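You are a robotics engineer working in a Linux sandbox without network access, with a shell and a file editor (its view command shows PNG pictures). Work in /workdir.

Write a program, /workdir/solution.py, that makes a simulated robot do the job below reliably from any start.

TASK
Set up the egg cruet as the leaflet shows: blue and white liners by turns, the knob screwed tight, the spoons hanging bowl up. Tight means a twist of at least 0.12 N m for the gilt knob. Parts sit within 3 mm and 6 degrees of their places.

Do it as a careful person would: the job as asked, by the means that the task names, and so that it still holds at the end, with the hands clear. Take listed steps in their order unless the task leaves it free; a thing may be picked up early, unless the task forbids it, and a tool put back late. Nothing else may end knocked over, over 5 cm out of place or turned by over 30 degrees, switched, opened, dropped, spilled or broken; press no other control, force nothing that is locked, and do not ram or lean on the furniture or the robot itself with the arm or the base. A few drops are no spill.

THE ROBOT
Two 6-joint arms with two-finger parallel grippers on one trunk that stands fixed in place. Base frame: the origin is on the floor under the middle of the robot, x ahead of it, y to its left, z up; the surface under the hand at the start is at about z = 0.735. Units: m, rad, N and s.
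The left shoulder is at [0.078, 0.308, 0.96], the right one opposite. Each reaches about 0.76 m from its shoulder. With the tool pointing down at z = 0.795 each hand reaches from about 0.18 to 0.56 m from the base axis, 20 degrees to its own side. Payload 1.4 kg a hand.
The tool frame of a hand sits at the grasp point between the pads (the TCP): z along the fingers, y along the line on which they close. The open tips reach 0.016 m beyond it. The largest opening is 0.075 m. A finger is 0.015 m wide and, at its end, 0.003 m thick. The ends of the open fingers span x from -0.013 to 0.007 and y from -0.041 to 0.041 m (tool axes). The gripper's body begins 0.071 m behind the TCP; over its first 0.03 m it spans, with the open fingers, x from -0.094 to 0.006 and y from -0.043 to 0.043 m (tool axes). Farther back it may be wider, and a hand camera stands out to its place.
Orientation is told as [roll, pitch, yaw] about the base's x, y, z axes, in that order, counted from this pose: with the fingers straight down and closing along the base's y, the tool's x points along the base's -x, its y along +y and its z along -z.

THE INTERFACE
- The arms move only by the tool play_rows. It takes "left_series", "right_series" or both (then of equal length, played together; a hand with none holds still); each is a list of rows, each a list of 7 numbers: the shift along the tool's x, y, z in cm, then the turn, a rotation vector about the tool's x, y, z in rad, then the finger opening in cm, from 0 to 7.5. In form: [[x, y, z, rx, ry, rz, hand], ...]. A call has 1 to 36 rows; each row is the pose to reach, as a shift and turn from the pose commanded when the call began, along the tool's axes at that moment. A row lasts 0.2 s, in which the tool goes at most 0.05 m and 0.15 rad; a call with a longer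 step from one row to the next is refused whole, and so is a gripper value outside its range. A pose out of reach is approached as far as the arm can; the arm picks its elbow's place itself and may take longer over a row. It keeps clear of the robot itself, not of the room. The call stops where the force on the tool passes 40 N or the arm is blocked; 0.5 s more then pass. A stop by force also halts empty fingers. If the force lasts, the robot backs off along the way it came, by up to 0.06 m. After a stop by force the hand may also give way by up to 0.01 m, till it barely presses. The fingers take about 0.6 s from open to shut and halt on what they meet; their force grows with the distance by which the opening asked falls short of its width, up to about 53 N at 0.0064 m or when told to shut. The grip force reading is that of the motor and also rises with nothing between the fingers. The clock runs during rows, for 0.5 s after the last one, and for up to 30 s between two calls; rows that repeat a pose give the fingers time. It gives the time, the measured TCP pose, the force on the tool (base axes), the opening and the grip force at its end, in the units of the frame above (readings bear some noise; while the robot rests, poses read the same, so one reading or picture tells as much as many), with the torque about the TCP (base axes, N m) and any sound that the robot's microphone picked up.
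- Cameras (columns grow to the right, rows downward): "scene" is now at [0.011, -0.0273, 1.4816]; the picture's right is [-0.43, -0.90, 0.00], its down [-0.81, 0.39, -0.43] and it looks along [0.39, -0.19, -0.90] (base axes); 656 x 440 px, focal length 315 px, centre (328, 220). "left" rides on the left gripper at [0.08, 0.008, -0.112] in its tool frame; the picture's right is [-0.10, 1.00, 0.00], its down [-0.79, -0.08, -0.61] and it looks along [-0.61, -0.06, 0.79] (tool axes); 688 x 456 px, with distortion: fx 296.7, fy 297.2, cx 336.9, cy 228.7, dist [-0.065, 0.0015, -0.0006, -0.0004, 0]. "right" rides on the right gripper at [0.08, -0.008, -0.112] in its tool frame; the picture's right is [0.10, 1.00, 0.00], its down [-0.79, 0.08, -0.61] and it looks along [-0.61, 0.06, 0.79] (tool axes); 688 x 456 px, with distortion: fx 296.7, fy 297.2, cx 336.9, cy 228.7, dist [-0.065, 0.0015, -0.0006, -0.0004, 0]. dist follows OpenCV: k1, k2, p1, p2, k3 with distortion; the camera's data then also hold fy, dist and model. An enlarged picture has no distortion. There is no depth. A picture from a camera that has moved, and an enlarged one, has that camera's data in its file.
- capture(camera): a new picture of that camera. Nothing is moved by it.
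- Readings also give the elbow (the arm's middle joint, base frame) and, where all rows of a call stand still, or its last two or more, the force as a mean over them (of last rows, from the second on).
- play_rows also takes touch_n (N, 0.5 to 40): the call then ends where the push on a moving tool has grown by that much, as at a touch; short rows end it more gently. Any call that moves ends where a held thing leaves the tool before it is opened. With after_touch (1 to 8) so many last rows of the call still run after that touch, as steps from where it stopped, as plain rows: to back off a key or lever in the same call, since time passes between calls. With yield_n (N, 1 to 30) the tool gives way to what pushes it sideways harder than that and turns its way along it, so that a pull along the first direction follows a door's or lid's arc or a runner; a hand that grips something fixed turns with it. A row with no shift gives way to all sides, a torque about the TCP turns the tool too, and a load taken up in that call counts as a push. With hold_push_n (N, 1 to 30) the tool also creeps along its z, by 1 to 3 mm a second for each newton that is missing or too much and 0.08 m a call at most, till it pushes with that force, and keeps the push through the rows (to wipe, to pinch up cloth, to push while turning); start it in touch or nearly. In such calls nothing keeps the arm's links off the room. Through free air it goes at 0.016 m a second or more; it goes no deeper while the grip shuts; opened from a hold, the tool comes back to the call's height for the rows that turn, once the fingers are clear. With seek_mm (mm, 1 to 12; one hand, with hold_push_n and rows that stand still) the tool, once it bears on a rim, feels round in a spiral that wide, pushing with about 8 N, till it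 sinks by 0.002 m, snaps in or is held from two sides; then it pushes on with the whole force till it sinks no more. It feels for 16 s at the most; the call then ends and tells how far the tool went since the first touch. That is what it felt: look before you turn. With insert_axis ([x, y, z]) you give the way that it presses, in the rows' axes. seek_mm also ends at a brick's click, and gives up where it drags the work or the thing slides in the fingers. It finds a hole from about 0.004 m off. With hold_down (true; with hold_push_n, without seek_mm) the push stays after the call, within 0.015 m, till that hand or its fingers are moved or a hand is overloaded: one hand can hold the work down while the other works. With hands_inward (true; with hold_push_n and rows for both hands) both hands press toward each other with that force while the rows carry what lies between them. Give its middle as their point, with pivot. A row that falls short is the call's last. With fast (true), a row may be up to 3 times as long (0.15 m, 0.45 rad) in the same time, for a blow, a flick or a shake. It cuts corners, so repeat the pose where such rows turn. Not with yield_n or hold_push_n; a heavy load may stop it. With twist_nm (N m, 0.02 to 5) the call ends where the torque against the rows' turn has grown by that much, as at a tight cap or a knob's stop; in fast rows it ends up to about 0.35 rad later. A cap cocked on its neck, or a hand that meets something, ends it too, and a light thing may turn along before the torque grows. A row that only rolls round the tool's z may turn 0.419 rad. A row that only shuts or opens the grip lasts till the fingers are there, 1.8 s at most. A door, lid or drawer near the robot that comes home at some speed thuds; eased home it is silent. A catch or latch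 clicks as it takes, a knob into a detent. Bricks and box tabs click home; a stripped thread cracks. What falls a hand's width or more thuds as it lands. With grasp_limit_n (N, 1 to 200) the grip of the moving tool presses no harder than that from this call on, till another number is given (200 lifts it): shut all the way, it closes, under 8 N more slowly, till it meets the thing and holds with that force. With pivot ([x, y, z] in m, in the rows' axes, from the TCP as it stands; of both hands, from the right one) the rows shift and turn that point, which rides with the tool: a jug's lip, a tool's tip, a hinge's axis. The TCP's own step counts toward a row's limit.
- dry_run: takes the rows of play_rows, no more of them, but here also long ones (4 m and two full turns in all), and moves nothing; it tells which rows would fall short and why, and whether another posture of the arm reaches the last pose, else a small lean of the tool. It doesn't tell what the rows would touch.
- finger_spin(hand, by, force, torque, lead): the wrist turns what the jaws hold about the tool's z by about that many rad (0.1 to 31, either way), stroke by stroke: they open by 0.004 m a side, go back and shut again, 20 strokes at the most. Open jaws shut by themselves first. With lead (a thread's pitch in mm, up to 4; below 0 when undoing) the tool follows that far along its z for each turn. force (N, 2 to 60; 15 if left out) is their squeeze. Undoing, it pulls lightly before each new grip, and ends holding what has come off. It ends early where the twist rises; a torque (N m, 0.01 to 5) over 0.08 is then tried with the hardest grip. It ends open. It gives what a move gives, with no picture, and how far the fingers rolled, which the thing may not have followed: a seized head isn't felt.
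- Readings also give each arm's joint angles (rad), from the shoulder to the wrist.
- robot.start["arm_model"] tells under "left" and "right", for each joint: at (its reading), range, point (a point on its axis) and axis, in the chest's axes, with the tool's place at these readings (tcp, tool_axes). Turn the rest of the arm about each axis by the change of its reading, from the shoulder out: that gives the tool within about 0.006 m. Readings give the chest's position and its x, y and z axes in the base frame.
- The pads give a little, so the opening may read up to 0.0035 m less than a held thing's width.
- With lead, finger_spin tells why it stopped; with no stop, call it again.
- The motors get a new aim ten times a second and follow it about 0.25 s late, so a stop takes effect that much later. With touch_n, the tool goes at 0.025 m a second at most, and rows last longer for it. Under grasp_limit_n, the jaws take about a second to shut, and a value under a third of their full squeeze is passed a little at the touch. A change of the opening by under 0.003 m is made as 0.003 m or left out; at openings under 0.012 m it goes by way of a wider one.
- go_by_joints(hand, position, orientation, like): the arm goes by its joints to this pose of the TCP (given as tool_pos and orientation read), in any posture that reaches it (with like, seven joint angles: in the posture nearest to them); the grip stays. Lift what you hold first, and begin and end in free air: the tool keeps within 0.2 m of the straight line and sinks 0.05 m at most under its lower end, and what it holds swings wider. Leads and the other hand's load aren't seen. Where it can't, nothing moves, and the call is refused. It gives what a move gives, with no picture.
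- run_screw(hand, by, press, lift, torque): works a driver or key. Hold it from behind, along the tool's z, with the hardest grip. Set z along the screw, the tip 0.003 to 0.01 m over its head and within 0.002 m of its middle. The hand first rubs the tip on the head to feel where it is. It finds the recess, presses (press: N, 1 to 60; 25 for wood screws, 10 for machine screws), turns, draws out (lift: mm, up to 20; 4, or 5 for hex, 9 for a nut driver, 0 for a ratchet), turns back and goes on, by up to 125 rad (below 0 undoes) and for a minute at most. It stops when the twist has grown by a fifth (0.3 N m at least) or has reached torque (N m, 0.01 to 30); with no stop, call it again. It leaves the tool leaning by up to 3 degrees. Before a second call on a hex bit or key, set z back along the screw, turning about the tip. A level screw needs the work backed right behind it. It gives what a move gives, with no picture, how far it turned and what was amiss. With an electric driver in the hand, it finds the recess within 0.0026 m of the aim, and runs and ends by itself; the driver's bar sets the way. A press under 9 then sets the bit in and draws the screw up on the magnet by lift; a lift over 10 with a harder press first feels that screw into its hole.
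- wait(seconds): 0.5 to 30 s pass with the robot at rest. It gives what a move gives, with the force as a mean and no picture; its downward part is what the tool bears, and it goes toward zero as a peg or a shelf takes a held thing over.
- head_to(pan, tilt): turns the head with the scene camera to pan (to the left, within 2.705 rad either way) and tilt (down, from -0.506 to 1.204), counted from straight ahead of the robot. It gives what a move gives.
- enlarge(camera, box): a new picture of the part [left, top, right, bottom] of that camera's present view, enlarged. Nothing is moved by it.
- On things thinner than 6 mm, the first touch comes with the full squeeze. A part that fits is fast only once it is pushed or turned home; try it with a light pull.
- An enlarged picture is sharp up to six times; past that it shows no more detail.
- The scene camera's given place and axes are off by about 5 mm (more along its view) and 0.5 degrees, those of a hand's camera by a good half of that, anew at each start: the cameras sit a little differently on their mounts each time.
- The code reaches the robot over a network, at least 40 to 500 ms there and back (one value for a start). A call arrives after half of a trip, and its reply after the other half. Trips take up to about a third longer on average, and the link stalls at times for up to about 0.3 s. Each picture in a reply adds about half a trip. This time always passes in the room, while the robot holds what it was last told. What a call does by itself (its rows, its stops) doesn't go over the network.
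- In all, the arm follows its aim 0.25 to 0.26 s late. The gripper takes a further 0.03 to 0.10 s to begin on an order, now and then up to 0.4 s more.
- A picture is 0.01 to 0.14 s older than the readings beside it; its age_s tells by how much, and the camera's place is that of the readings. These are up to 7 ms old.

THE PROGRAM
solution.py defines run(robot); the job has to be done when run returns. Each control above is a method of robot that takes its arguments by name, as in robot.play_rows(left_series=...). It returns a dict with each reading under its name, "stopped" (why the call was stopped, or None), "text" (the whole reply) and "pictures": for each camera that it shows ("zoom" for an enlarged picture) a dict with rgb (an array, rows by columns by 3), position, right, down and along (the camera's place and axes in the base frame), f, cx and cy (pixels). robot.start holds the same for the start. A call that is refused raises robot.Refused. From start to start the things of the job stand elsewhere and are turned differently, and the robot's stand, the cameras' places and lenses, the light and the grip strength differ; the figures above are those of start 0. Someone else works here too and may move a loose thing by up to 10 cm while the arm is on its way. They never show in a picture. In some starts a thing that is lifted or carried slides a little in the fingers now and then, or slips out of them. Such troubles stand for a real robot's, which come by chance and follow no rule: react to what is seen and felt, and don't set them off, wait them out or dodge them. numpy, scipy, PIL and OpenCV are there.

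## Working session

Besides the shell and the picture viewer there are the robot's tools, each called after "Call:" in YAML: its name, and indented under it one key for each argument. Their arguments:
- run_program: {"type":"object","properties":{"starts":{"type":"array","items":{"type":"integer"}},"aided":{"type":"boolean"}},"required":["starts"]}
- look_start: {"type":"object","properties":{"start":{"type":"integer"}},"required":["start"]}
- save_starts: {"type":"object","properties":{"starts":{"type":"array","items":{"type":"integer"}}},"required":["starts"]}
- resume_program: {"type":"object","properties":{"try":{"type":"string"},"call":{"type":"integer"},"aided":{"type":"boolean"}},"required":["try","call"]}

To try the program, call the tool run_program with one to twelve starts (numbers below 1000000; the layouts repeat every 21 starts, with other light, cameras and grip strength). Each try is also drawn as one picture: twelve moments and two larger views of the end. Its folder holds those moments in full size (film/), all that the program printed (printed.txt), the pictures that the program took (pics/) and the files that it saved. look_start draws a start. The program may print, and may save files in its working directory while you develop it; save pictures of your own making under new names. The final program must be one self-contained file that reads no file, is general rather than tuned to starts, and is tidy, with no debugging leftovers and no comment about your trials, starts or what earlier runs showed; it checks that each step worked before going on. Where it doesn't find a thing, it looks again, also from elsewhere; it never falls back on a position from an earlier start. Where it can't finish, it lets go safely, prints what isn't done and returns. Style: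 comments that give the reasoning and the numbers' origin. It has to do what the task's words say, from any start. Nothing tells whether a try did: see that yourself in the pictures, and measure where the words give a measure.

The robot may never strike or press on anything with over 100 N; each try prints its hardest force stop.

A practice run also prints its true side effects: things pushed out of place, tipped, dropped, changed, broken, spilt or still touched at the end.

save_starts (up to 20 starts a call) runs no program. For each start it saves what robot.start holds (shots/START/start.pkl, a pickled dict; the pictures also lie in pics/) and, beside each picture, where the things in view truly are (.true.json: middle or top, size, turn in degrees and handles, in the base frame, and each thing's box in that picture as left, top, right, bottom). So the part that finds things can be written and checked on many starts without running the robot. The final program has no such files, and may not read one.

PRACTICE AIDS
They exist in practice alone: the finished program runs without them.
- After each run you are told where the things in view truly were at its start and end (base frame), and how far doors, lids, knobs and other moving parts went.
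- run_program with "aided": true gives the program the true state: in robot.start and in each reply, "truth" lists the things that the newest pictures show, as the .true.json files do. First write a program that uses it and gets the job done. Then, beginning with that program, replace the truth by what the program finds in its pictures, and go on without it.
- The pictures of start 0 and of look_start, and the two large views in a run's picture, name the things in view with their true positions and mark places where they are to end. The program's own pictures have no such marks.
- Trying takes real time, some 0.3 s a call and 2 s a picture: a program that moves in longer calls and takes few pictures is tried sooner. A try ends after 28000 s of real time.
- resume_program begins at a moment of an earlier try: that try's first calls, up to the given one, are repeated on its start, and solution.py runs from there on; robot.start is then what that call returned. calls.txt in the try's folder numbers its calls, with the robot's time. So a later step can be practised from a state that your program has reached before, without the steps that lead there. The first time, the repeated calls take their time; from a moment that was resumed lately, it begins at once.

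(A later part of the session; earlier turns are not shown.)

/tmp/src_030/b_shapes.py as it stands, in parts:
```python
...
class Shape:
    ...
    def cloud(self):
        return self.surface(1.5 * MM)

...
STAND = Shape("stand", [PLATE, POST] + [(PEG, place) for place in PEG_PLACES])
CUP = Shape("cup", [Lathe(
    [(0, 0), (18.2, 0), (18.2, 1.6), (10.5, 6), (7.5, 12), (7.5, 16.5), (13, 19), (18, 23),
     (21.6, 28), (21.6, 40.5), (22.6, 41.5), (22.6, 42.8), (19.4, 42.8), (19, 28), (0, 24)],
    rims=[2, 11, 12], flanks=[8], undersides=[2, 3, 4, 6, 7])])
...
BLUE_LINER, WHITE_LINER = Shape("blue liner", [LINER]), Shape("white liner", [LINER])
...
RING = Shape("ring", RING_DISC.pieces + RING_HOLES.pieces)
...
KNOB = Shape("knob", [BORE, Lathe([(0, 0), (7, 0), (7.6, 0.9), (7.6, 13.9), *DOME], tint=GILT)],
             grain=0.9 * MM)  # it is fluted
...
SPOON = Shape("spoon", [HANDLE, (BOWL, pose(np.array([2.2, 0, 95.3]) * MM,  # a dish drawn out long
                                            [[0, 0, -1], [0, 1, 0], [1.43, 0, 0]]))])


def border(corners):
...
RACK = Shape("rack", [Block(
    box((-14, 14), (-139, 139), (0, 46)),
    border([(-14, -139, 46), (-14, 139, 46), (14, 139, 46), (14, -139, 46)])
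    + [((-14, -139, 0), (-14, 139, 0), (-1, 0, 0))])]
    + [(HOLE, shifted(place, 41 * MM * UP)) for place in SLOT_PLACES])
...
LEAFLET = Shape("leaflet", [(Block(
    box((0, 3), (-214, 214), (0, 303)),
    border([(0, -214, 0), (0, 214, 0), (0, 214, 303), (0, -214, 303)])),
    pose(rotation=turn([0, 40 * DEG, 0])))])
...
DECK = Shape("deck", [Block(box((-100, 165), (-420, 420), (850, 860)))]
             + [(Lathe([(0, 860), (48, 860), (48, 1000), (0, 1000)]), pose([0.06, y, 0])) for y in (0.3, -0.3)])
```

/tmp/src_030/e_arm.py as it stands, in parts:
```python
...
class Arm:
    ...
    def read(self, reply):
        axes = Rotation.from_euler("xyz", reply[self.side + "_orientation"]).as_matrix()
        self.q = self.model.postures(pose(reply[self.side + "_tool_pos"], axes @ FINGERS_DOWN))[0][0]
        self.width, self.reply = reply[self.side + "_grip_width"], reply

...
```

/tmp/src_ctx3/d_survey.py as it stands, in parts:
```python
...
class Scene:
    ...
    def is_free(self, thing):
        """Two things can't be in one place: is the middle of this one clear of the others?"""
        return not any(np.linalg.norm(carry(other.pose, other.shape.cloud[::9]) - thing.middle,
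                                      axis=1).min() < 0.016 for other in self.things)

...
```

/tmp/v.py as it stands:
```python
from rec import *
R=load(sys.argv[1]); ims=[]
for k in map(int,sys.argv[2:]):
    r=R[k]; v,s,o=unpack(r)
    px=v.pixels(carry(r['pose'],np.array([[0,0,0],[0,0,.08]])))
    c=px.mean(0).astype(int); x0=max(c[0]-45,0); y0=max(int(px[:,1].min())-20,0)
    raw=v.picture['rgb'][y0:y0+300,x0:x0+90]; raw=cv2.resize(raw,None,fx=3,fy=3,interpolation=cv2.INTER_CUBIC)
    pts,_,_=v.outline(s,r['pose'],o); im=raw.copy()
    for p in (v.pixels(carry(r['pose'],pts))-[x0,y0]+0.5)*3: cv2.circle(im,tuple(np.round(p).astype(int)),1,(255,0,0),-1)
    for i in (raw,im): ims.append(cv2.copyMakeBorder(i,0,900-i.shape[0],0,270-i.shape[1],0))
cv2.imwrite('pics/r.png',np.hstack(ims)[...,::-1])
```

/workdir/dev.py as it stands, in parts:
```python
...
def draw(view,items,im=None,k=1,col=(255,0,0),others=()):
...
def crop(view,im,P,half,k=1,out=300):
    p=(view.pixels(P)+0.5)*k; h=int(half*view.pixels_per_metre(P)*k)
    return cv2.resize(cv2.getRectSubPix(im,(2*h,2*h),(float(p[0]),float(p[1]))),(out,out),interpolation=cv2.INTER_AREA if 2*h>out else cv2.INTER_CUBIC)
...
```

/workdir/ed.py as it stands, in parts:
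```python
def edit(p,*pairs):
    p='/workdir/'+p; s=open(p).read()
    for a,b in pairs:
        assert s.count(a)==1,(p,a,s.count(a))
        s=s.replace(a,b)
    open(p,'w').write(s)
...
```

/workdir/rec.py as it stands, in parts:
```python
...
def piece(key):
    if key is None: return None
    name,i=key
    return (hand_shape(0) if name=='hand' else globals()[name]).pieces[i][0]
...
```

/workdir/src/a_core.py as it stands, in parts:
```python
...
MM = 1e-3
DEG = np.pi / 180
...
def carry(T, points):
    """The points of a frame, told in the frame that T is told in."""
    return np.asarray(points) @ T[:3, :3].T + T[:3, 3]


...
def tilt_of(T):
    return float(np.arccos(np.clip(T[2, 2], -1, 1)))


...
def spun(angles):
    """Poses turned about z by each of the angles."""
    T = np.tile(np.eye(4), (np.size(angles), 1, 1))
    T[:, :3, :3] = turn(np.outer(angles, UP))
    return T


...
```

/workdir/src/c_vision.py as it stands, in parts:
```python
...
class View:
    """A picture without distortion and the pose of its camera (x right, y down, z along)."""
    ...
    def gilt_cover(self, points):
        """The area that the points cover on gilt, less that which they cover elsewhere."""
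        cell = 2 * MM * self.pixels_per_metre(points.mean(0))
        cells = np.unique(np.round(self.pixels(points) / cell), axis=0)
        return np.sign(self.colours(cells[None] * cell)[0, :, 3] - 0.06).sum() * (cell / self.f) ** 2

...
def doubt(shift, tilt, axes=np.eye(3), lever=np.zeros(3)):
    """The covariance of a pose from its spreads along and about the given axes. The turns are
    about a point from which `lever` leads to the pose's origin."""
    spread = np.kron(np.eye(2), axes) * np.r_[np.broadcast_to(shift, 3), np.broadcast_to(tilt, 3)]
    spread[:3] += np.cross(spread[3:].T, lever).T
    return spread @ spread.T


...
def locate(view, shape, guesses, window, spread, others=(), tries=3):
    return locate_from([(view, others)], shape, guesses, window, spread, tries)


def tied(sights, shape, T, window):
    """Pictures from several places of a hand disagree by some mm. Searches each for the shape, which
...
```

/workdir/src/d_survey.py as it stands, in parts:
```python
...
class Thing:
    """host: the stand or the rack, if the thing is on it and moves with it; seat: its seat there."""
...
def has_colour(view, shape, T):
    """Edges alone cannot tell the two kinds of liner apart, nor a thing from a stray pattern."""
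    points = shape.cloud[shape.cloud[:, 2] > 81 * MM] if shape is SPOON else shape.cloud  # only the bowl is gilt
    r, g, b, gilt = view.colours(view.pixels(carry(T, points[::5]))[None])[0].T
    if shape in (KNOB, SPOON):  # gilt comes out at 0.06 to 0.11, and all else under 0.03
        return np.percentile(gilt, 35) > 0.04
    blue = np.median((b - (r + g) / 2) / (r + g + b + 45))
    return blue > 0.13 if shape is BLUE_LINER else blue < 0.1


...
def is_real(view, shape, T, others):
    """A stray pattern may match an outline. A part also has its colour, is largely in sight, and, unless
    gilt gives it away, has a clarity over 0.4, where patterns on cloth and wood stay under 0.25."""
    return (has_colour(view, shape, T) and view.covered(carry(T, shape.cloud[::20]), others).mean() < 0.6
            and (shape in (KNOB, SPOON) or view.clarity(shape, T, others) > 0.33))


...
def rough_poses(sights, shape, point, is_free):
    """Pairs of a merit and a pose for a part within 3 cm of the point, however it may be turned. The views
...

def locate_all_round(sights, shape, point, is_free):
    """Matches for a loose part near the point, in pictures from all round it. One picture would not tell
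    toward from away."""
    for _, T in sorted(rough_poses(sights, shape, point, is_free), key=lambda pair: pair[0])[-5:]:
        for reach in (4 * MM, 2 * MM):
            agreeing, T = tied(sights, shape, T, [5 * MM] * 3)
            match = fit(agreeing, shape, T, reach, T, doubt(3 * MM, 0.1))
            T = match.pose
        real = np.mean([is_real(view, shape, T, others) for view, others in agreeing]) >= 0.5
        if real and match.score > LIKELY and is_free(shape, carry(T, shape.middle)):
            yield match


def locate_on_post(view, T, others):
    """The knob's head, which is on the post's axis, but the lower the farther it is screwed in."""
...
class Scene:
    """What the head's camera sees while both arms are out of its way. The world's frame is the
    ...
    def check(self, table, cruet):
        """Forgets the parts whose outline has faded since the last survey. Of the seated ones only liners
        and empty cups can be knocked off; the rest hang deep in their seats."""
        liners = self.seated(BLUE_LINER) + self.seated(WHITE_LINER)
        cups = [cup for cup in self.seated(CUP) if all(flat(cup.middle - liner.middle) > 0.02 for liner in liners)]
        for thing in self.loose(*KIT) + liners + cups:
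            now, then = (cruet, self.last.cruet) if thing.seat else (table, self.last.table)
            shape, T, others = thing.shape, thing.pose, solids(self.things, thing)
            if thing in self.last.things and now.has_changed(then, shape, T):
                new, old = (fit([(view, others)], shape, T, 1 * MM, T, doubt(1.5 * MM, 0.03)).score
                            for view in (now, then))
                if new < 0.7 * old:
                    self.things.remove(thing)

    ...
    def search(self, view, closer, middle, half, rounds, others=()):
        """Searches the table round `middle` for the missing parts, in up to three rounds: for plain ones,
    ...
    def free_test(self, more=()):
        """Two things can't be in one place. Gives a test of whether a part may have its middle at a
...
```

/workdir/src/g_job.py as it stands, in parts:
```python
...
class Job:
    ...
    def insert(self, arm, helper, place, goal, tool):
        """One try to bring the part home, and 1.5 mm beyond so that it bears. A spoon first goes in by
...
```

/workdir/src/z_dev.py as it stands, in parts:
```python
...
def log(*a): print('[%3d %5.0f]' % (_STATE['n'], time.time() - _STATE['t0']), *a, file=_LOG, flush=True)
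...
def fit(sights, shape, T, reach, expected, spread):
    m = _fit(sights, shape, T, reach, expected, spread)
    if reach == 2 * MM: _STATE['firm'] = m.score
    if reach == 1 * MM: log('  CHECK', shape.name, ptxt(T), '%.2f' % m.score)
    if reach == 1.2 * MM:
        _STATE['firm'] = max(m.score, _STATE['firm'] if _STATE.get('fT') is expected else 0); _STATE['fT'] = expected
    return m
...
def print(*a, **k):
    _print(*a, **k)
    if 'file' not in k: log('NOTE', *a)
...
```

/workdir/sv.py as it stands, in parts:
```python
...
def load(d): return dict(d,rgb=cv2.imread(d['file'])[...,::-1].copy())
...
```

View /workdir/pics/r.png

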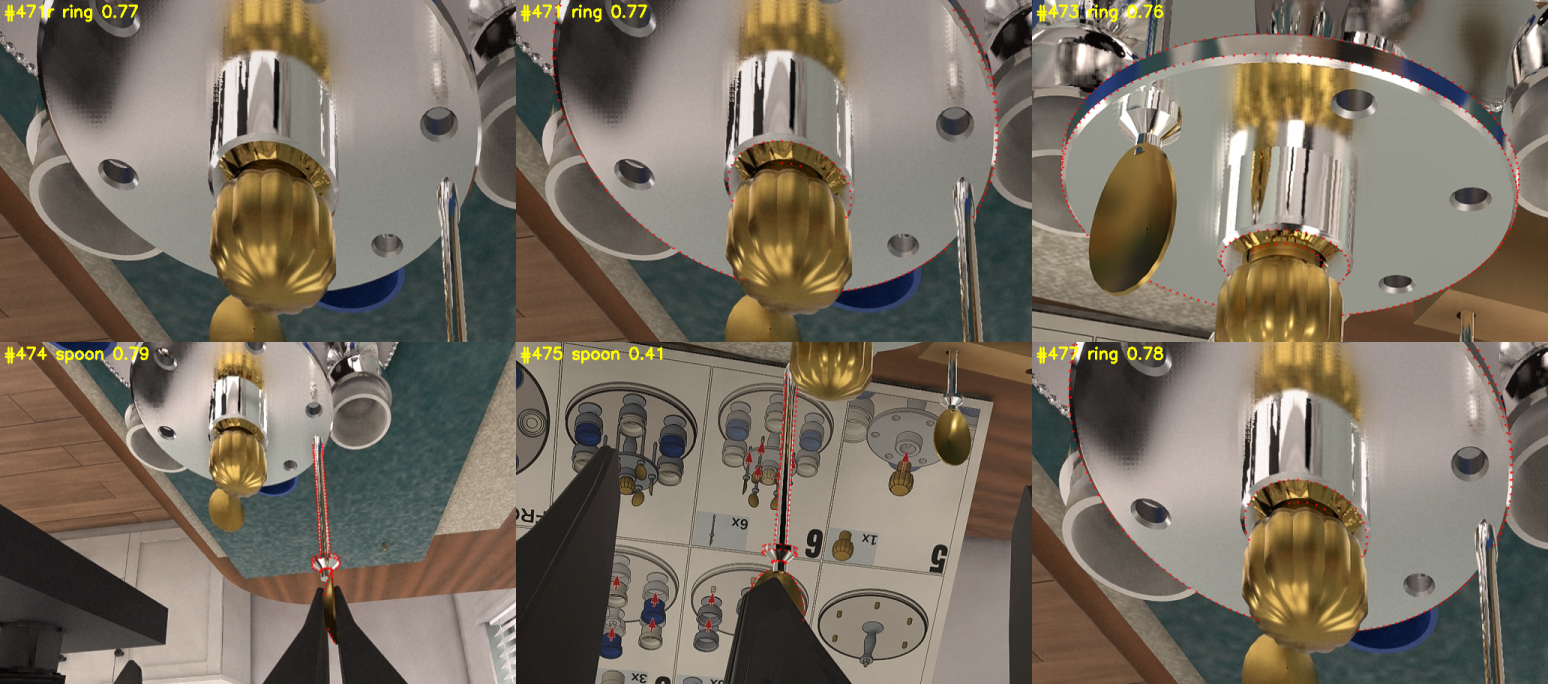

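```bash
cd /workdir; export OMP_NUM_THREADS=1 OPENBLAS_NUM_THREADS=1; cp /tmp/v.py zs.py; python zs.py 031_start10 475 481 474
```

```text
(no output)
```

View /workdir/pics/r.png

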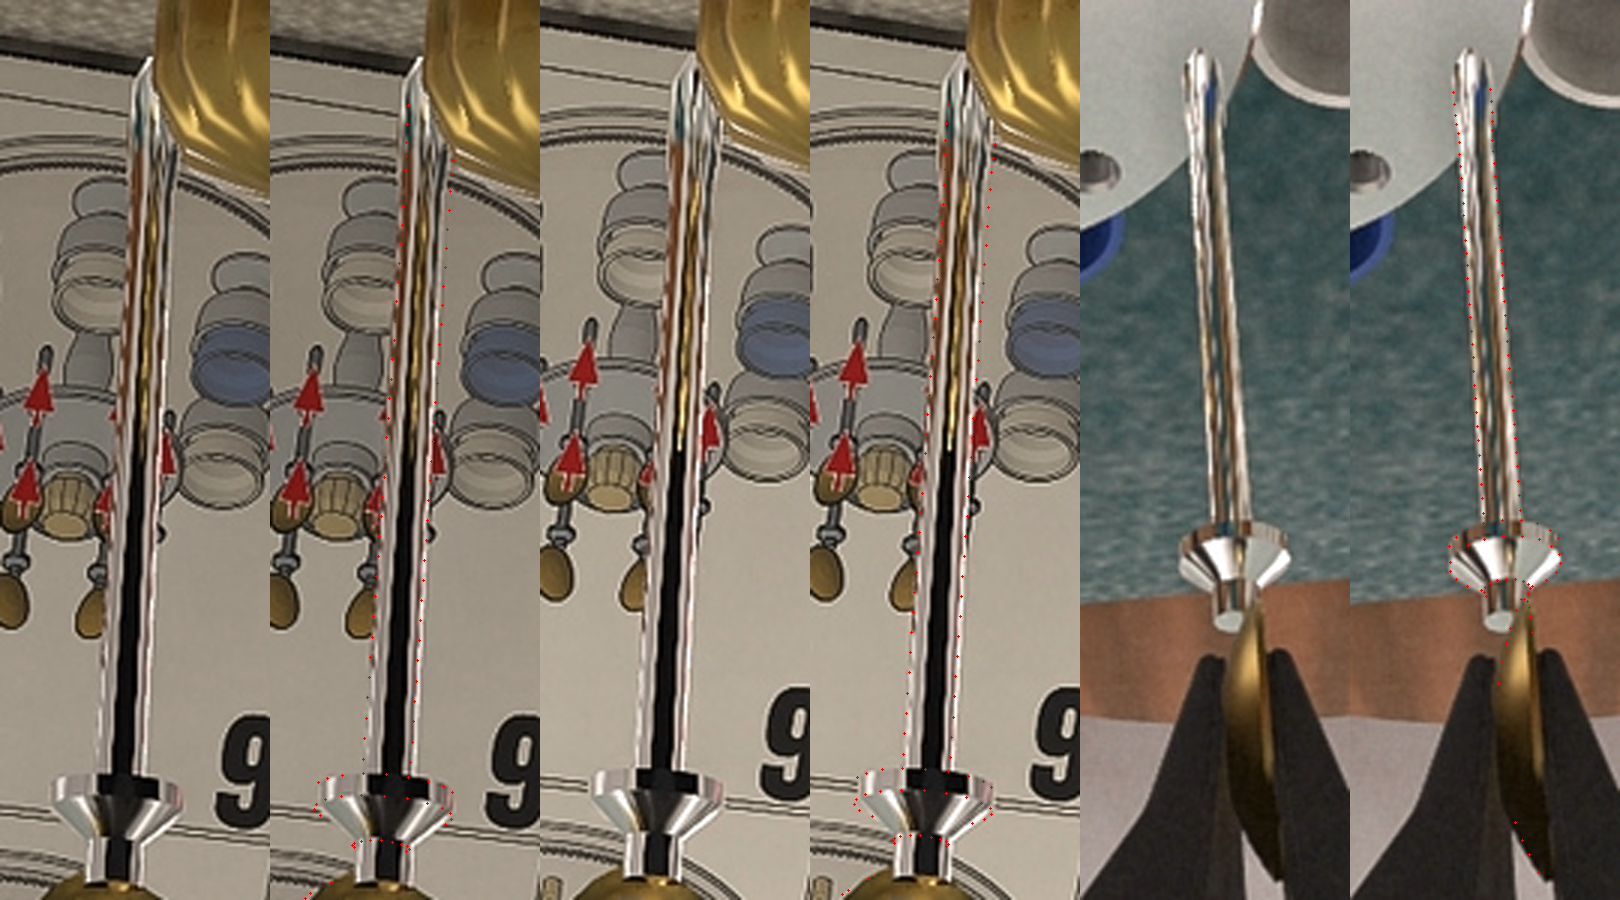

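```bash
cd /workdir; cat > ms.py <<'E'
import re,sys,glob,numpy as np
rows=[]
for d in sorted(sum([glob.glob('runs/%s_*'%a) for a in sys.argv[1:]],[])):
    kind=None;k=0;L=open(d+'/log.txt').read().split('\n')
    for i,l in enumerate(L):
        m=re.search(r'TAKE (\w+( liner)?)',l)
        if m: kind=m.group(1).split()[-1];k=0
        if 'LINED' in l:
            e=[float(x) for x in re.search(r'LINED \[([^\]]*)\]',l).group(1).split()]
            out=None
            for l2 in L[i+1:i+40]:
                if 'missed' in l2: out=0;break
                if 'ENTER' in l2: out=1;break
                if 'LINED' in l2 or 'Trying' in l2: break
            if out is not None: rows.append((kind,k%4,np.hypot(*e[:2]),out,d))
            k+=1
for kind in ('cup','liner','ring','knob','spoon'):
    r=[x for x in rows if x[0]==kind]
    print(kind,' '.join('try%d %d/%d'%(k,sum(x[3] for x in r if x[1]==k),sum(1 for x in r if x[1]==k)) for k in range(4)))
    r=[x for x in r if x[1]<2]
    print('    ',' '.join('%.1f-%.1f: %d/%d'%(a,b,sum(x[3] for x in r if a<=x[2]<b),sum(1 for x in r if a<=x[2]<b)) for a,b in ((0,.5),(.5,.8),(.8,1.2),(1.2,1.6),(1.6,2),(2,9))))
E
python ms.py 028 029 030 031; cat src/a_core.py | sed -n 50,182p
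```

```text
cup try0 92/95 try1 3/4 try2 2/2 try3 0/0
     0.0-0.5: 44/44 0.5-0.8: 33/33 0.8-1.2: 7/10 1.2-1.6: 7/7 1.6-2.0: 1/1 2.0-9.0: 3/4
liner try0 84/86 try1 0/2 try2 0/1 try3 0/0
     0.0-0.5: 26/26 0.5-0.8: 40/42 0.8-1.2: 5/6 1.2-1.6: 9/10 1.6-2.0: 3/3 2.0-9.0: 1/1
ring try0 14/32 try1 0/14 try2 0/14 try3 0/14
     0.0-0.5: 7/14 0.5-0.8: 3/15 0.8-1.2: 3/11 1.2-1.6: 1/4 1.6-2.0: 0/2 2.0-9.0: 0/0
knob try0 8/10 try1 0/2 try2 1/2 try3 1/1
     0.0-0.5: 4/7 0.5-0.8: 2/3 0.8-1.2: 1/1 1.2-1.6: 1/1 1.6-2.0: 0/0 2.0-9.0: 0/0
spoon try0 38/54 try1 10/16 try2 5/6 try3 0/1
     0.0-0.5: 16/19 0.5-0.8: 22/34 0.8-1.2: 2/5 1.2-1.6: 7/9 1.6-2.0: 0/1 2.0-9.0: 1/2
    """The points of a frame, told in the frame that T is told in."""
    return np.asarray(points) @ T[:3, :3].T + T[:3, 3]


def shifted(T, shift):
    return pose(T[:3, 3] + shift, T[:3, :3])


def nudged(T, change):
    """T after a shift change[:3] and a turn change[3:] about its own origin, in outer axes."""
    return pose(T[:3, 3] + change[:3], turn(change[3:]) @ T[:3, :3])


def swung(T, point, rotvec_):
    """T turned about an axis through the point, in outer axes."""
    return pose(point, turn(rotvec_)) @ shifted(T, -point)


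def difference(A, B):
    """The change by which nudged(B, change) is A."""
    return np.r_[A[:3, 3] - B[:3, 3], rotvec(A[:3, :3] @ B[:3, :3].T)]


def tilt_of(T):
    return float(np.arccos(np.clip(T[2, 2], -1, 1)))


def yaw_of(T):
    return float(np.arctan2(T[1, 0], T[0, 0]))


def wrap(angle, period=2 * np.pi):
    return (angle + period / 2) % period - period / 2


def leaning(yaw, pitch):
    """Tool axes that close level, face along yaw and point that way by pitch."""
    return turn(yaw * UP) @ turn([0, -pitch, 0]) @ FINGERS_DOWN


def aligned(T, like):
    """T turned about its own axis to the turn that `like` has."""
    return T @ spun(yaw_of(inv(T) @ like))[0]


def polar(radius, angle, z=0.0):
    return np.stack(np.broadcast_arrays(radius * np.cos(angle), radius * np.sin(angle), z), -1)


def flat(vector):
    return np.linalg.norm(np.asarray(vector)[..., :2], axis=-1)


def unit(vector):
    return vector / np.linalg.norm(vector, axis=-1, keepdims=True)


def spun(angles):
    """Poses turned about z by each of the angles."""
    T = np.tile(np.eye(4), (np.size(angles), 1, 1))
    T[:, :3, :3] = turn(np.outer(angles, UP))
    return T


def angle_about(axis, u, v):
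    """The turn about the axis that brings u into line with v."""
    return np.arctan2(np.cross(u, v) @ axis, np.sum(u * v, -1) - (u @ axis) * (v @ axis))


# ---------------------------------------------------------------- the arm's kinematics

class Chain:
    """One arm as robot.start["arm_model"] gives it; works on many postures at once. The joints are
    a swivel, three parallel hinges, a side hinge and a roll whose axis meets that of the last."""

    JOINTS = [0, 1, 3, 4, 5, 6]  # the third of the seven listed joints does not move

    def __init__(self, start, side, offsets=0.0, footing=np.eye(4)):
        model = start["arm_model"][side]
        chest = footing @ pose(start["chest position"], np.array(start["chest axes"]).T)
        self.zero = np.array(model["at"])[self.JOINTS] - offsets
        self.low, self.high = np.array(model["range"])[self.JOINTS].T
        self.points = carry(chest, np.array(model["point"])[self.JOINTS])
        axes = np.array(model["axis"])[self.JOINTS] @ chest[:3, :3].T
        self.axes = axes / np.linalg.norm(axes, axis=1, keepdims=True)
        self.tool = chest @ pose(model["tcp"], turn(rotvec(np.array(model["tool_axes"]).T)))

    def forward(self, q):
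        q = np.atleast_2d(q)
        T = np.tile(np.eye(4), (len(q), 1, 1))
        for axis, point, angle in zip(self.axes, self.points, (q - self.zero).T):
            joint = np.tile(np.eye(4), (len(q), 1, 1))
            joint[:, :3, :3] = turn(angle[:, None] * axis)
            joint[:, :3, 3] = point - joint[:, :3, :3] @ point
            T = T @ joint
        return T @ self.tool

    def postures(self, goals, spare=0.0):
        """The elbow-up posture for each goal, with the arm at least `spare` (m) short of being straight,
        and how much farther it might reach."""
        swivel, hinge, _, _, side, roll = self.axes
        base, shoulder, elbow, wrist, on_side, on_roll = self.points
        centre = on_roll + roll * ((on_side - on_roll) @ roll)
        motion = np.reshape(goals, (-1, 4, 4)) @ inv(self.tool)
        moved = motion[:, :3, :3] @ centre + motion[:, :3, 3]
        q0 = angle_about(swivel, np.cross(hinge, UP), moved - base)
        back = turn(-q0[:, None] * swivel)
        R, moved = back @ motion[:, :3, :3], (back @ (moved - base)[..., None])[..., 0] + base
        # Only the side hinge can take the roll axis out of the plane of the three hinges.
        way = np.sign(np.cross(side, roll) @ hinge)
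        q4 = way * (np.arcsin(np.clip(R @ roll @ hinge, -1, 1)) - np.arcsin(roll @ hinge))
        bent = turn(q4[:, None] * side)
        pitch = angle_about(hinge, bent @ roll, R @ roll)
        q5 = angle_about(roll, hinge @ R, hinge @ bent)
        span = moved - turn(pitch[:, None] * hinge) @ (centre - wrist) - shoulder
        upper, lower = (np.linalg.norm(np.cross(v, hinge)) for v in (elbow - shoulder, wrist - elbow))
        distance = np.linalg.norm(np.cross(span, hinge), axis=1)
        longest = upper + lower - spare
        cosine = (np.minimum(distance, longest) ** 2 - upper ** 2 - lower ** 2) / (2 * upper * lower)
        bend = np.arccos(np.clip(cosine, -1, 1)) - angle_about(hinge, elbow - shoulder, wrist - elbow)
        q1 = angle_about(hinge, elbow - shoulder + turn(bend[:, None] * hinge) @ (wrist - elbow), span)
        q = self.zero + np.c_[q0, q1, bend, pitch - q1 - bend, q4, q5]
        return wrap(q - (self.low + self.high) / 2) + (self.low + self.high) / 2, longest - distance

    def inverse(self, goals):
        """The posture for each goal, or the nearest one that the joints allow, and the reserve (m) to
        the end of reach or of a joint's range (below 0: the goal is missed)."""
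        q, farther = self.postures(goals, 4 * MM)  # the joints get too quick where the arm is straight
        low, high = self.low + 0.02, np.tile(self.high - 0.02, (len(q), 1))
        # Unless the hand is rolled aside, its camera meets the forearm before the wrist's range ends.
        high[:, 3] = np.minimum(high[:, 3], 1.36 + 0.25 * q[:, 5] ** 2)
        to_stop = 0.15 * np.minimum(q - low, high - q).min(1)  # 0.15 m: about the hand's length
        return np.clip(q, low, high), np.minimum(farther, to_stop)
```

```bash
cd /workdir; export OMP_NUM_THREADS=1 OPENBLAS_NUM_THREADS=1; for r in 028 029 030 031; do python ms.py $r | grep -E "^ring"; done; cat > ms2.py <<'E'
import re,sys,glob,pickle,numpy as np
rows=[]
for d in sorted(sum([glob.glob('runs/%s_*'%a) for a in sys.argv[1:]],[])):
    try: R=pickle.load(open(d+'/rec.pkl','rb'))
    except Exception: continue
    kind=None;k=0;L=open(d+'/log.txt').read().split('\n');last=None
    for i,l in enumerate(L):
        m=re.search(r'TAKE (\w+( liner)?) (\w+).*pitch (\d+)',l)
        if m: kind=m.group(1).split()[-1];k=0;side=m.group(3);pitch=int(m.group(4))
        m=re.search(r'#(\d+) spoon',l)
        if m: last=int(m.group(1))
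        if 'LINED' in l and kind=='spoon':
            e=np.array([float(x) for x in re.search(r'LINED \[([^\]]*)\]',l).group(1).split()])
            out=None
            for l2 in L[i+1:i+40]:
                if 'missed' in l2: out=0;break
                if 'ENTER' in l2: out=1;break
                if 'LINED' in l2 or 'Trying' in l2: break
            m=re.search(r'sink . err \[([^\]]*)\]',L[i+1]); e2=np.array([float(x) for x in m.group(1).split()]) if m else e*0
            r=R[last]; u=(r['pose'][:3,3]-r['camera'][:3,3])[:2]; u/=np.linalg.norm(u); v=np.array([-u[1],u[0]])
            a=[0,0,-2,2][k%4]
            if out is not None: rows.append((d[5:],side[0],pitch,k,e[:2]@u+a,e[:2]@v,e2[:2]@u+a,e2[:2]@v,e2[2],out))
            k+=1
for out in (0,1):
    r=np.array([x[4:9] for x in rows if x[-1]==out]); print(out,len(r),r.mean(0).round(2),r.std(0).round(2))
for x in rows:
    if not x[-1] or x[3]: print(x[0],x[1],x[2],x[3],' '.join('%.1f'%y for y in x[4:9]),'OK' if x[-1] else 'miss')
E
python ms2.py 028 029 030 031
```

```text
ring try0 3/21 try1 0/14 try2 0/14 try3 0/14
ring try0 6/6 try1 0/0 try2 0/0 try3 0/0
ring try0 0/0 try1 0/0 try2 0/0 try3 0/0
ring try0 5/5 try1 0/0 try2 0/0 try3 0/0
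0 24 [-0.01  0.38  0.69  0.21  9.49] [0.74 0.68 1.21 1.08 0.92]
1 53 [-0.18  0.09 -0.28 -0.23  0.68] [0.78 0.51 0.87 0.57 1.62]
029_start13 l 30 0 0.4 0.3 0.1 -1.4 10.3 miss
029_start13 l 30 1 -0.1 0.5 1.0 0.4 9.8 miss
029_start13 l 30 2 -2.2 -0.0 -3.2 -0.4 -2.0 OK
029_start13 l 30 0 0.1 0.6 1.8 0.9 9.2 miss
029_start13 l 30 1 0.4 -0.1 0.8 -0.3 9.2 miss
029_start13 l 30 2 -1.6 0.3 -2.3 0.4 1.3 OK
029_start13 l 40 0 0.3 -0.6 1.7 1.8 9.0 miss
029_start13 l 40 1 -0.5 -0.1 0.1 -1.1 -1.6 OK
029_start16 r 35 0 -1.2 -0.2 2.7 -1.6 9.8 miss
029_start16 r 35 1 0.6 -0.3 -0.4 -0.1 -1.2 OK
029_start17 l 35 0 0.2 1.3 -0.9 0.4 9.7 miss
029_start17 l 35 1 0.3 1.2 -0.5 -0.3 4.3 OK
029_start17 l 15 0 0.7 0.2 -1.2 -0.4 9.3 miss
029_start17 l 15 1 -0.1 -0.2 -0.2 -0.1 1.7 OK
029_start19 l 20 0 0.2 0.7 0.0 -1.0 6.4 miss
029_start19 l 20 1 -0.7 0.8 -0.9 1.6 10.0 miss
029_start19 l 20 2 -1.9 -0.3 -1.6 -1.7 3.2 OK
029_start7 l 45 0 -0.4 0.7 1.3 -0.5 10.4 miss
029_start7 l 45 1 0.3 -0.5 -0.8 -0.0 2.7 OK
029_start7 l 45 0 -0.3 -0.5 2.1 0.5 11.0 miss
029_start7 l 45 1 -0.7 0.0 0.2 -0.3 3.7 OK
029_start9 l 25 0 -0.4 -0.4 0.2 -0.8 9.6 miss
029_start9 l 25 1 -0.9 0.5 -0.6 -0.5 0.1 OK
031_start10 l 35 0 0.5 1.5 -0.5 0.9 8.9 miss
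031_start10 l 35 1 0.2 2.2 1.2 0.5 9.0 miss
031_start10 l 35 2 -2.6 0.3 -0.8 -0.2 8.9 miss
031_start10 l 35 3 1.4 -0.1 2.6 0.1 9.1 miss
031_start10 l 35 4 0.8 -1.0 -0.5 -1.1 1.0 OK
031_start10 l 20 0 0.2 0.6 1.2 0.8 10.3 miss
031_start10 l 20 1 0.5 -0.5 -1.0 0.2 -0.2 OK
031_start10 l 30 0 0.2 1.1 0.6 -1.3 9.8 miss
031_start10 l 30 1 -0.6 0.4 0.0 -1.2 1.4 OK
031_start18 l 30 0 -0.2 0.1 0.1 -0.7 9.0 miss
031_start18 l 30 1 0.2 0.1 -1.3 0.1 9.0 miss
031_start18 l 30 2 -2.0 0.3 -2.0 -0.3 1.6 OK
031_start4 r 30 0 0.4 0.3 0.6 0.4 8.9 miss
031_start4 r 30 1 0.1 0.3 0.2 -0.0 0.1 OK
031_start4 l 45 0 -0.2 -0.7 1.6 2.7 9.8 miss
031_start4 l 45 1 0.4 0.4 2.5 2.0 11.3 miss
031_start4 l 45 2 -0.6 1.0 -2.9 0.3 1.8 OK
```

```bash
cd /workdir; export OMP_NUM_THREADS=1 OPENBLAS_NUM_THREADS=1; ls runs/031_start10/insp* runs/031_start18/insp* runs/031_start4/insp* | sed 's/runs.031_//' | tr '\n' ' '; cat dev.py | head -40; cat > t52.py <<'E'
from rec import *
import time
def case(run,n):
    d=pickle.load(open('runs/%s/insp%d.pkl'%(run,n),'rb'))
    names={s.name:s for s in (STAND,CUP,BLUE_LINER,WHITE_LINER,RING,KNOB,SPOON,RACK,LEAFLET,DECK)}
    sc=Scene(None); sc.things=[Thing(names[k],T) for k,T in d['things']]; sc.stand=[t for t in sc.things if t.shape is STAND][0]
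    sights=[]
    for pic,cam,o in d['views']:
        v=View(pic,cam); v.picture=pic; sights.append((v,[(piece(k),T) for k,T in o if k is not None]))
    return sights,names[d['shape']],d['point'],sc
if __name__=='__main__':
  rows=[]
  for a in sys.argv[1:]:
    run,n=a.split(':'); sights,shape,point,sc=case('031_start'+run,int(n)); is_free=sc.free_test(); best=None
    for merit, T in sorted(rough_poses(sights, shape, point, is_free), key=lambda pair: pair[0])[-5:]:
        for reach in (4 * MM, 2 * MM):
            agreeing, T = tied(sights, shape, T, [5 * MM] * 3)
            match = fit(agreeing, shape, T, reach, T, doubt(3 * MM, 0.1)); T = match.pose
        print(a,'%.2f %.2f'%(merit,match.score),(T[:3,3]*1000).round(),'t%.0f h%.0f'%(tilt_of(T)/DEG,np.arctan2(T[1,2],T[0,2])/DEG),[int(has_colour(v,shape,T)) for v,o in agreeing],[int(is_real(v,shape,T,o)) for v,o in agreeing],is_free(shape,carry(T,shape.middle)))
    rows.append(np.hstack([cv2.resize(draw(v,[(shape,T)],v.picture['rgb'].copy(),others=o),(516,342)) for v,o in agreeing]))
  cv2.imwrite('pics/r.png',np.vstack(rows)[...,::-1])
E
python t52.py 10:1091 10:1353 18:789 4:951
```

```text
start10/insp1091.pkl start10/insp1110.pkl start10/insp1129.pkl start10/insp1173.pkl start10/insp1261.pkl start10/insp1301.pkl start10/insp1353.pkl start10/insp1372.pkl start10/insp1391.pkl start10/insp1410.pkl start10/insp150.pkl start10/insp475.pkl start10/insp503.pkl start10/insp524.pkl start10/insp768.pkl start10/insp950.pkl start18/insp433.pkl start18/insp463.pkl start18/insp493.pkl start18/insp682.pkl start18/insp789.pkl start18/insp806.pkl start18/insp823.pkl start18/insp869.pkl start18/insp913.pkl start4/insp1052.pkl start4/insp1068.pkl start4/insp1121.pkl start4/insp1137.pkl start4/insp1196.pkl start4/insp1212.pkl start4/insp1387.pkl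 start4/insp1406.pkl start4/insp1425.pkl start4/insp1444.pkl start4/insp1463.pkl start4/insp1482.pkl start4/insp151.pkl start4/insp500.pkl start4/insp530.pkl start4/insp951.pkl start4/insp967.pkl start4/insp983.pkl start4/insp999.pkl import glob,pickle,json,time,sys
for f in sorted(glob.glob('/workdir/src/[a-x]_*.py')): exec(compile(open(f).read(),f,'exec'))
from vis import grid,loadpic
np.set_printoptions(precision=4,suppress=True,linewidth=170)
def draw(view,items,im=None,k=1,col=(255,0,0),others=()):
    if im is None:
        im=np.clip(view.layers[...,:3],0,255).astype(np.uint8)
        if k!=1: im=cv2.resize(im,None,fx=k,fy=k,interpolation=cv2.INTER_CUBIC)
        im=np.ascontiguousarray(im)
    for shape,T in items:
        P,N,t=view.outline(shape,T,others)
        for p in (view.pixels(carry(T,P))+0.5)*k-0.5: cv2.circle(im,(int(round(p[0]*16)),int(round(p[1]*16))),12,col,-1,cv2.LINE_AA,4)
    return im
def crop(view,im,P,half,k=1,out=300):
    p=(view.pixels(P)+0.5)*k; h=int(half*view.pixels_per_metre(P)*k)
    return cv2.resize(cv2.getRectSubPix(im,(2*h,2*h),(float(p[0]),float(p[1]))),(out,out),interpolation=cv2.INTER_AREA if 2*h>out else cv2.INTER_CUBIC)
def ptxt(T): return '%s tilt %.1f yaw %.1f'%((T[:3,3]*1000).round(1),tilt_of(T)/DEG,yaw_of(T)/DEG)
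10:1091 1.61 0.40 [ 393. -276.  741.] t89 h141 [0, 1, 0] [0, 1, 0] True
10:1091 1.63 0.40 [ 391. -278.  751.] t93 h139 [0, 1, 0] [0, 1, 0] True
10:1091 1.74 0.37 [ 394. -274.  745.] t92 h144 [0, 1, 0] [0, 1, 0] True
10:1091 1.75 0.46 [ 394. -274.  737.] t86 h144 [0, 1, 0] [0, 1, 0] True
10:1091 1.82 0.48 [ 392. -275.  743.] t87 h143 [0, 1, 0] [0, 1, 0] True
10:1353 1.52 0.47 [ 410. -251.  743.] t90 h130 [0, 0, 1] [0, 0, 1] True
10:1353 1.53 0.38 [ 408. -256.  745.] t86 h128 [0, 0, 1] [0, 0, 1] True
10:1353 1.60 0.49 [ 410. -251.  737.] t83 h131 [0, 0, 1] [0, 0, 1] True
10:1353 1.68 0.49 [ 412. -251.  741.] t90 h133 [0, 0, 1] [0, 0, 1] True
10:1353 1.74 0.57 [ 411. -250.  740.] t87 h132 [0, 0, 1] [0, 0, 1] True
18:789 1.48 0.46 [475.  95. 749.] t75 h-143 [1, 0, 0] [1, 0, 0] True
18:789 1.49 0.49 [473. 102. 757.] t87 h-134 [1, 0, 0] [1, 0, 0] True
18:789 1.49 0.59 [476. 103. 757.] t99 h-127 [1, 0, 0] [0, 0, 0] True
18:789 1.50 0.44 [470. 103. 760.] t88 h-132 [0, 0, 0] [0, 0, 0] True
18:789 1.52 0.56 [474. 100. 755.] t82 h-136 [1, 0, 0] [1, 0, 0] True
4:951 1.47 0.43 [527. 112. 751.] t92 h178 [1, 0, 0] [1, 0, 0] True
4:951 1.54 0.46 [525. 113. 743.] t83 h179 [1, 0, 0] [1, 0, 0] True
4:951 1.54 0.49 [528. 106. 739.] t83 h175 [1, 0, 0] [1, 0, 0] True
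4:951 1.61 0.49 [525. 123. 757.] t92 h-176 [0, 0, 0] [0, 0, 0] True
4:951 1.64 0.60 [525. 112. 748.] t86 h179 [1, 0, 0] [1, 0, 0] True
```

View /workdir/pics/r.png

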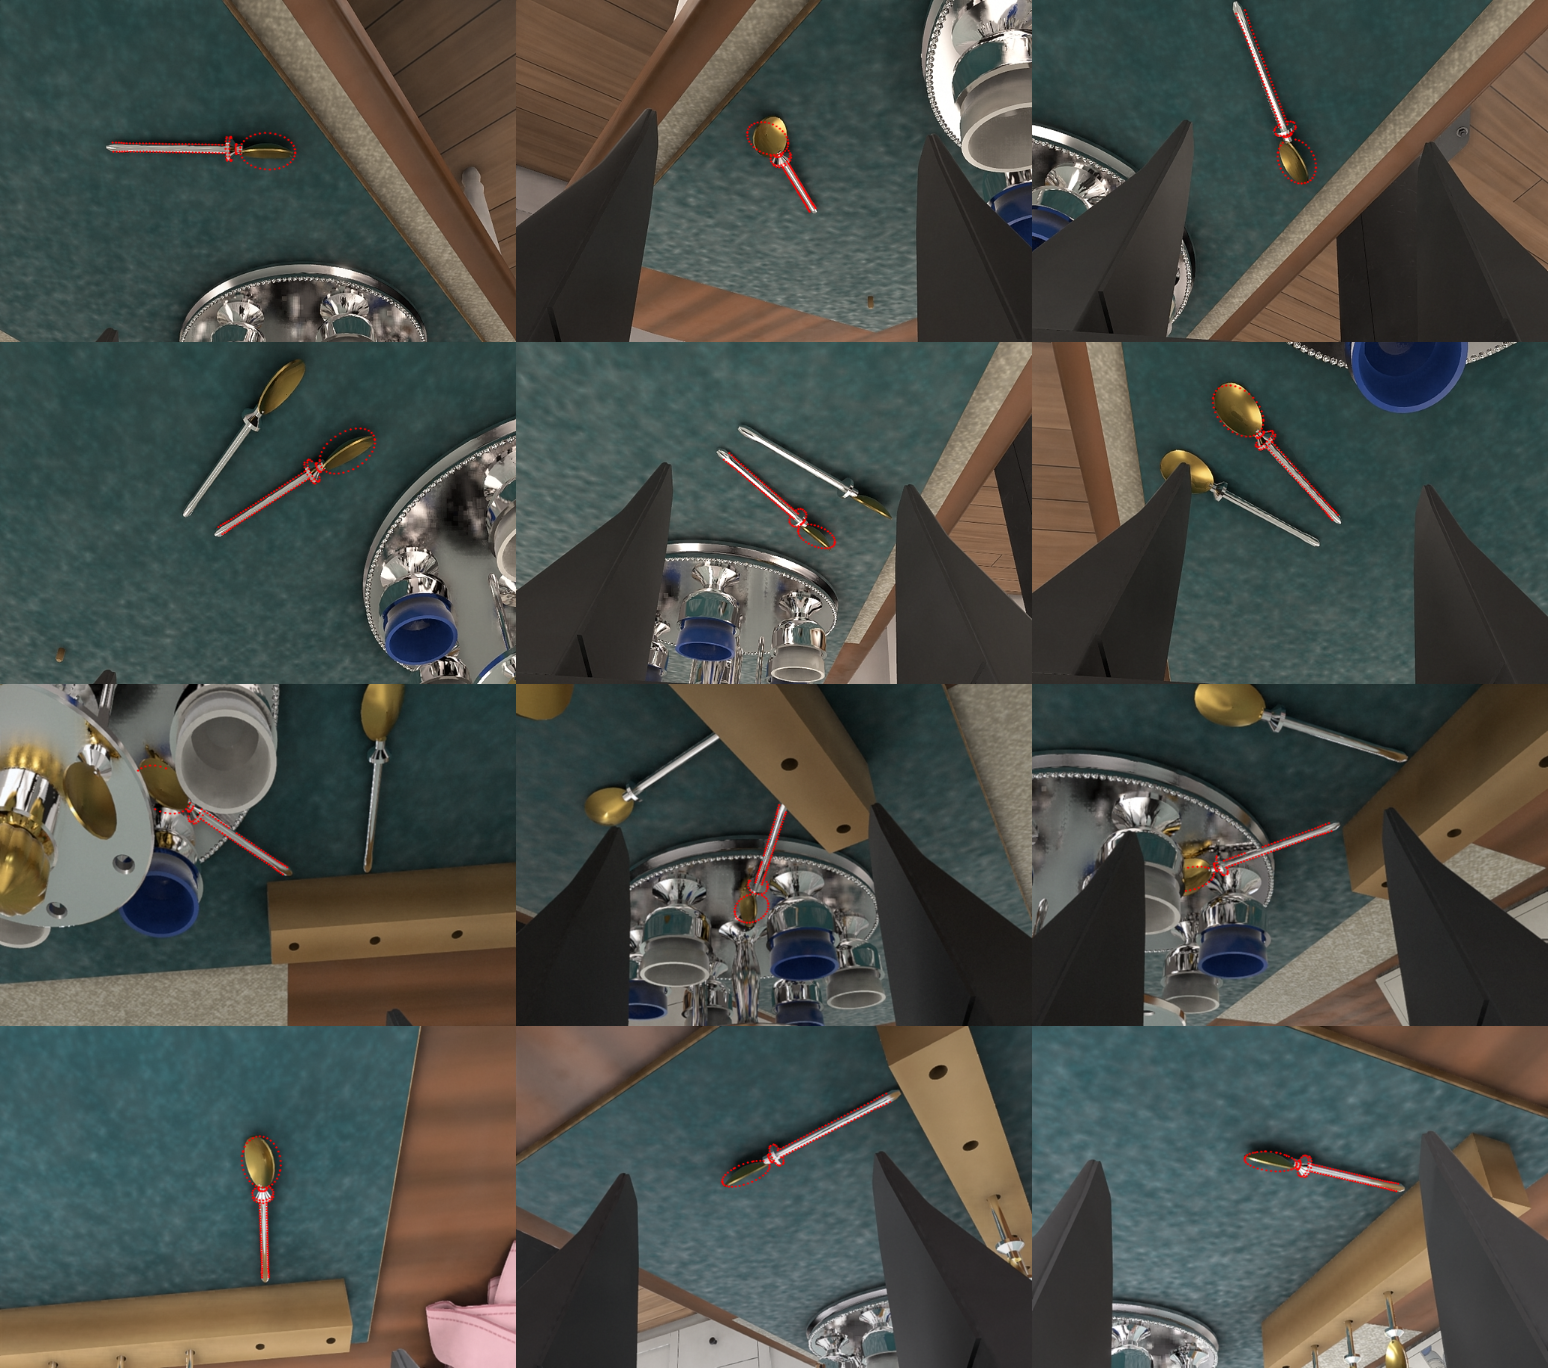

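```bash
cd /workdir; export OMP_NUM_THREADS=1 OPENBLAS_NUM_THREADS=1; cp -r src /tmp/src_ctx11; cat > /tmp/e1.py <<'E'
import sys; sys.path.insert(0,'/workdir')
from ed import *
edit('src/d_survey.py',
('''            T = match.pose
        real = np.mean''','''            T = rolled(agreeing, match.pose) if shape is SPOON else match.pose
        real = np.mean'''),
('''            yield match


def locate_on_post''','''            yield match._replace(pose=T)


def locate_on_post'''),
('''def locate_all_round(''','''def rolled(sights, T):
    """The spoon at T, rolled about its stem till its bowl lies on the most gilt."""
    return max(T @ spun(np.arange(36) * 10 * DEG),
               key=lambda option: sum(view.gilt_cover(carry(option, BOWL_POINTS)) for view, _ in sights))


def locate_all_round('''),
('''points = shape.cloud[shape.cloud[:, 2] > 81 * MM] if shape is SPOON else shape.cloud  # only the bowl is gilt''','''points = BOWL_POINTS if shape is SPOON else shape.cloud'''),
('''                new, old = (fit([(view, others)], shape, T, 1 * MM, T, doubt(1.5 * MM, 0.03)).score
                            for view in (now, then))''','''                new, old = (locate(view, shape, [T], (3 * MM, 3 * MM, 0), doubt(1 * MM, 0.03), others).score
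                            for view in (now, then))'''))
edit('src/b_shapes.py',('''[[0, 0, -1], [0, 1, 0], [1.43, 0, 0]]))])
''','''[[0, 0, -1], [0, 1, 0], [1.43, 0, 0]]))])
BOWL_POINTS = SPOON.cloud[SPOON.cloud[:, 2] > 81 * MM]  # only these are gilt
'''))
E
python /tmp/e1.py; cat > t53.py <<'E'
from t52 import *
rows=[]
for a in sys.argv[1:]:
    run,n=a.split(':'); sights,shape,point,sc=case('031_start'+run,int(n)); t=time.time()
    ms=list(locate_all_round(sights,shape,point,sc.free_test()))
    if not ms: print(a,shape.name,'none'); continue
    m=max(ms,key=lambda m:m.score); T=m.pose
    print(a,shape.name,len(ms),'%.2f'%m.score,(T[:3,3]*1000).round(),'t%.0f h%.0f roll %.0f'%(tilt_of(T)/DEG,np.arctan2(T[1,2],T[0,2])/DEG,np.arctan2(T[2,1],T[2,0])/DEG),'%.0fs'%(time.time()-t))
    ag,T=tied(sights,shape,T,[5*MM]*3)
    rows.append(np.hstack([crop(v,draw(v,[(shape,T)],v.picture['rgb'].copy(),others=o),carry(T,[0,0,.08]),0.03,out=180) for v,o in ag]+[np.zeros((180,180,3),np.uint8)]*(3-len(ag))))
while len(rows)%3: rows.append(rows[0]*0)
cv2.imwrite('pics/r.png',np.vstack([np.hstack(rows[i:i+3]) for i in range(0,len(rows),3)])[...,::-1])
E
python t53.py 10:768 10:950 10:1091 10:1110 10:1129 10:1173 10:1261 10:1301 10:1353 10:1372 10:1391 10:1410 18:682 18:789 18:806 18:823 18:869 18:913 4:951 4:967 4:983 4:999 4:1052 4:1121
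```

```text
Still running in the background as job /tmp/bash_jobs.1000/9a317403e366 (pid 10210).
```

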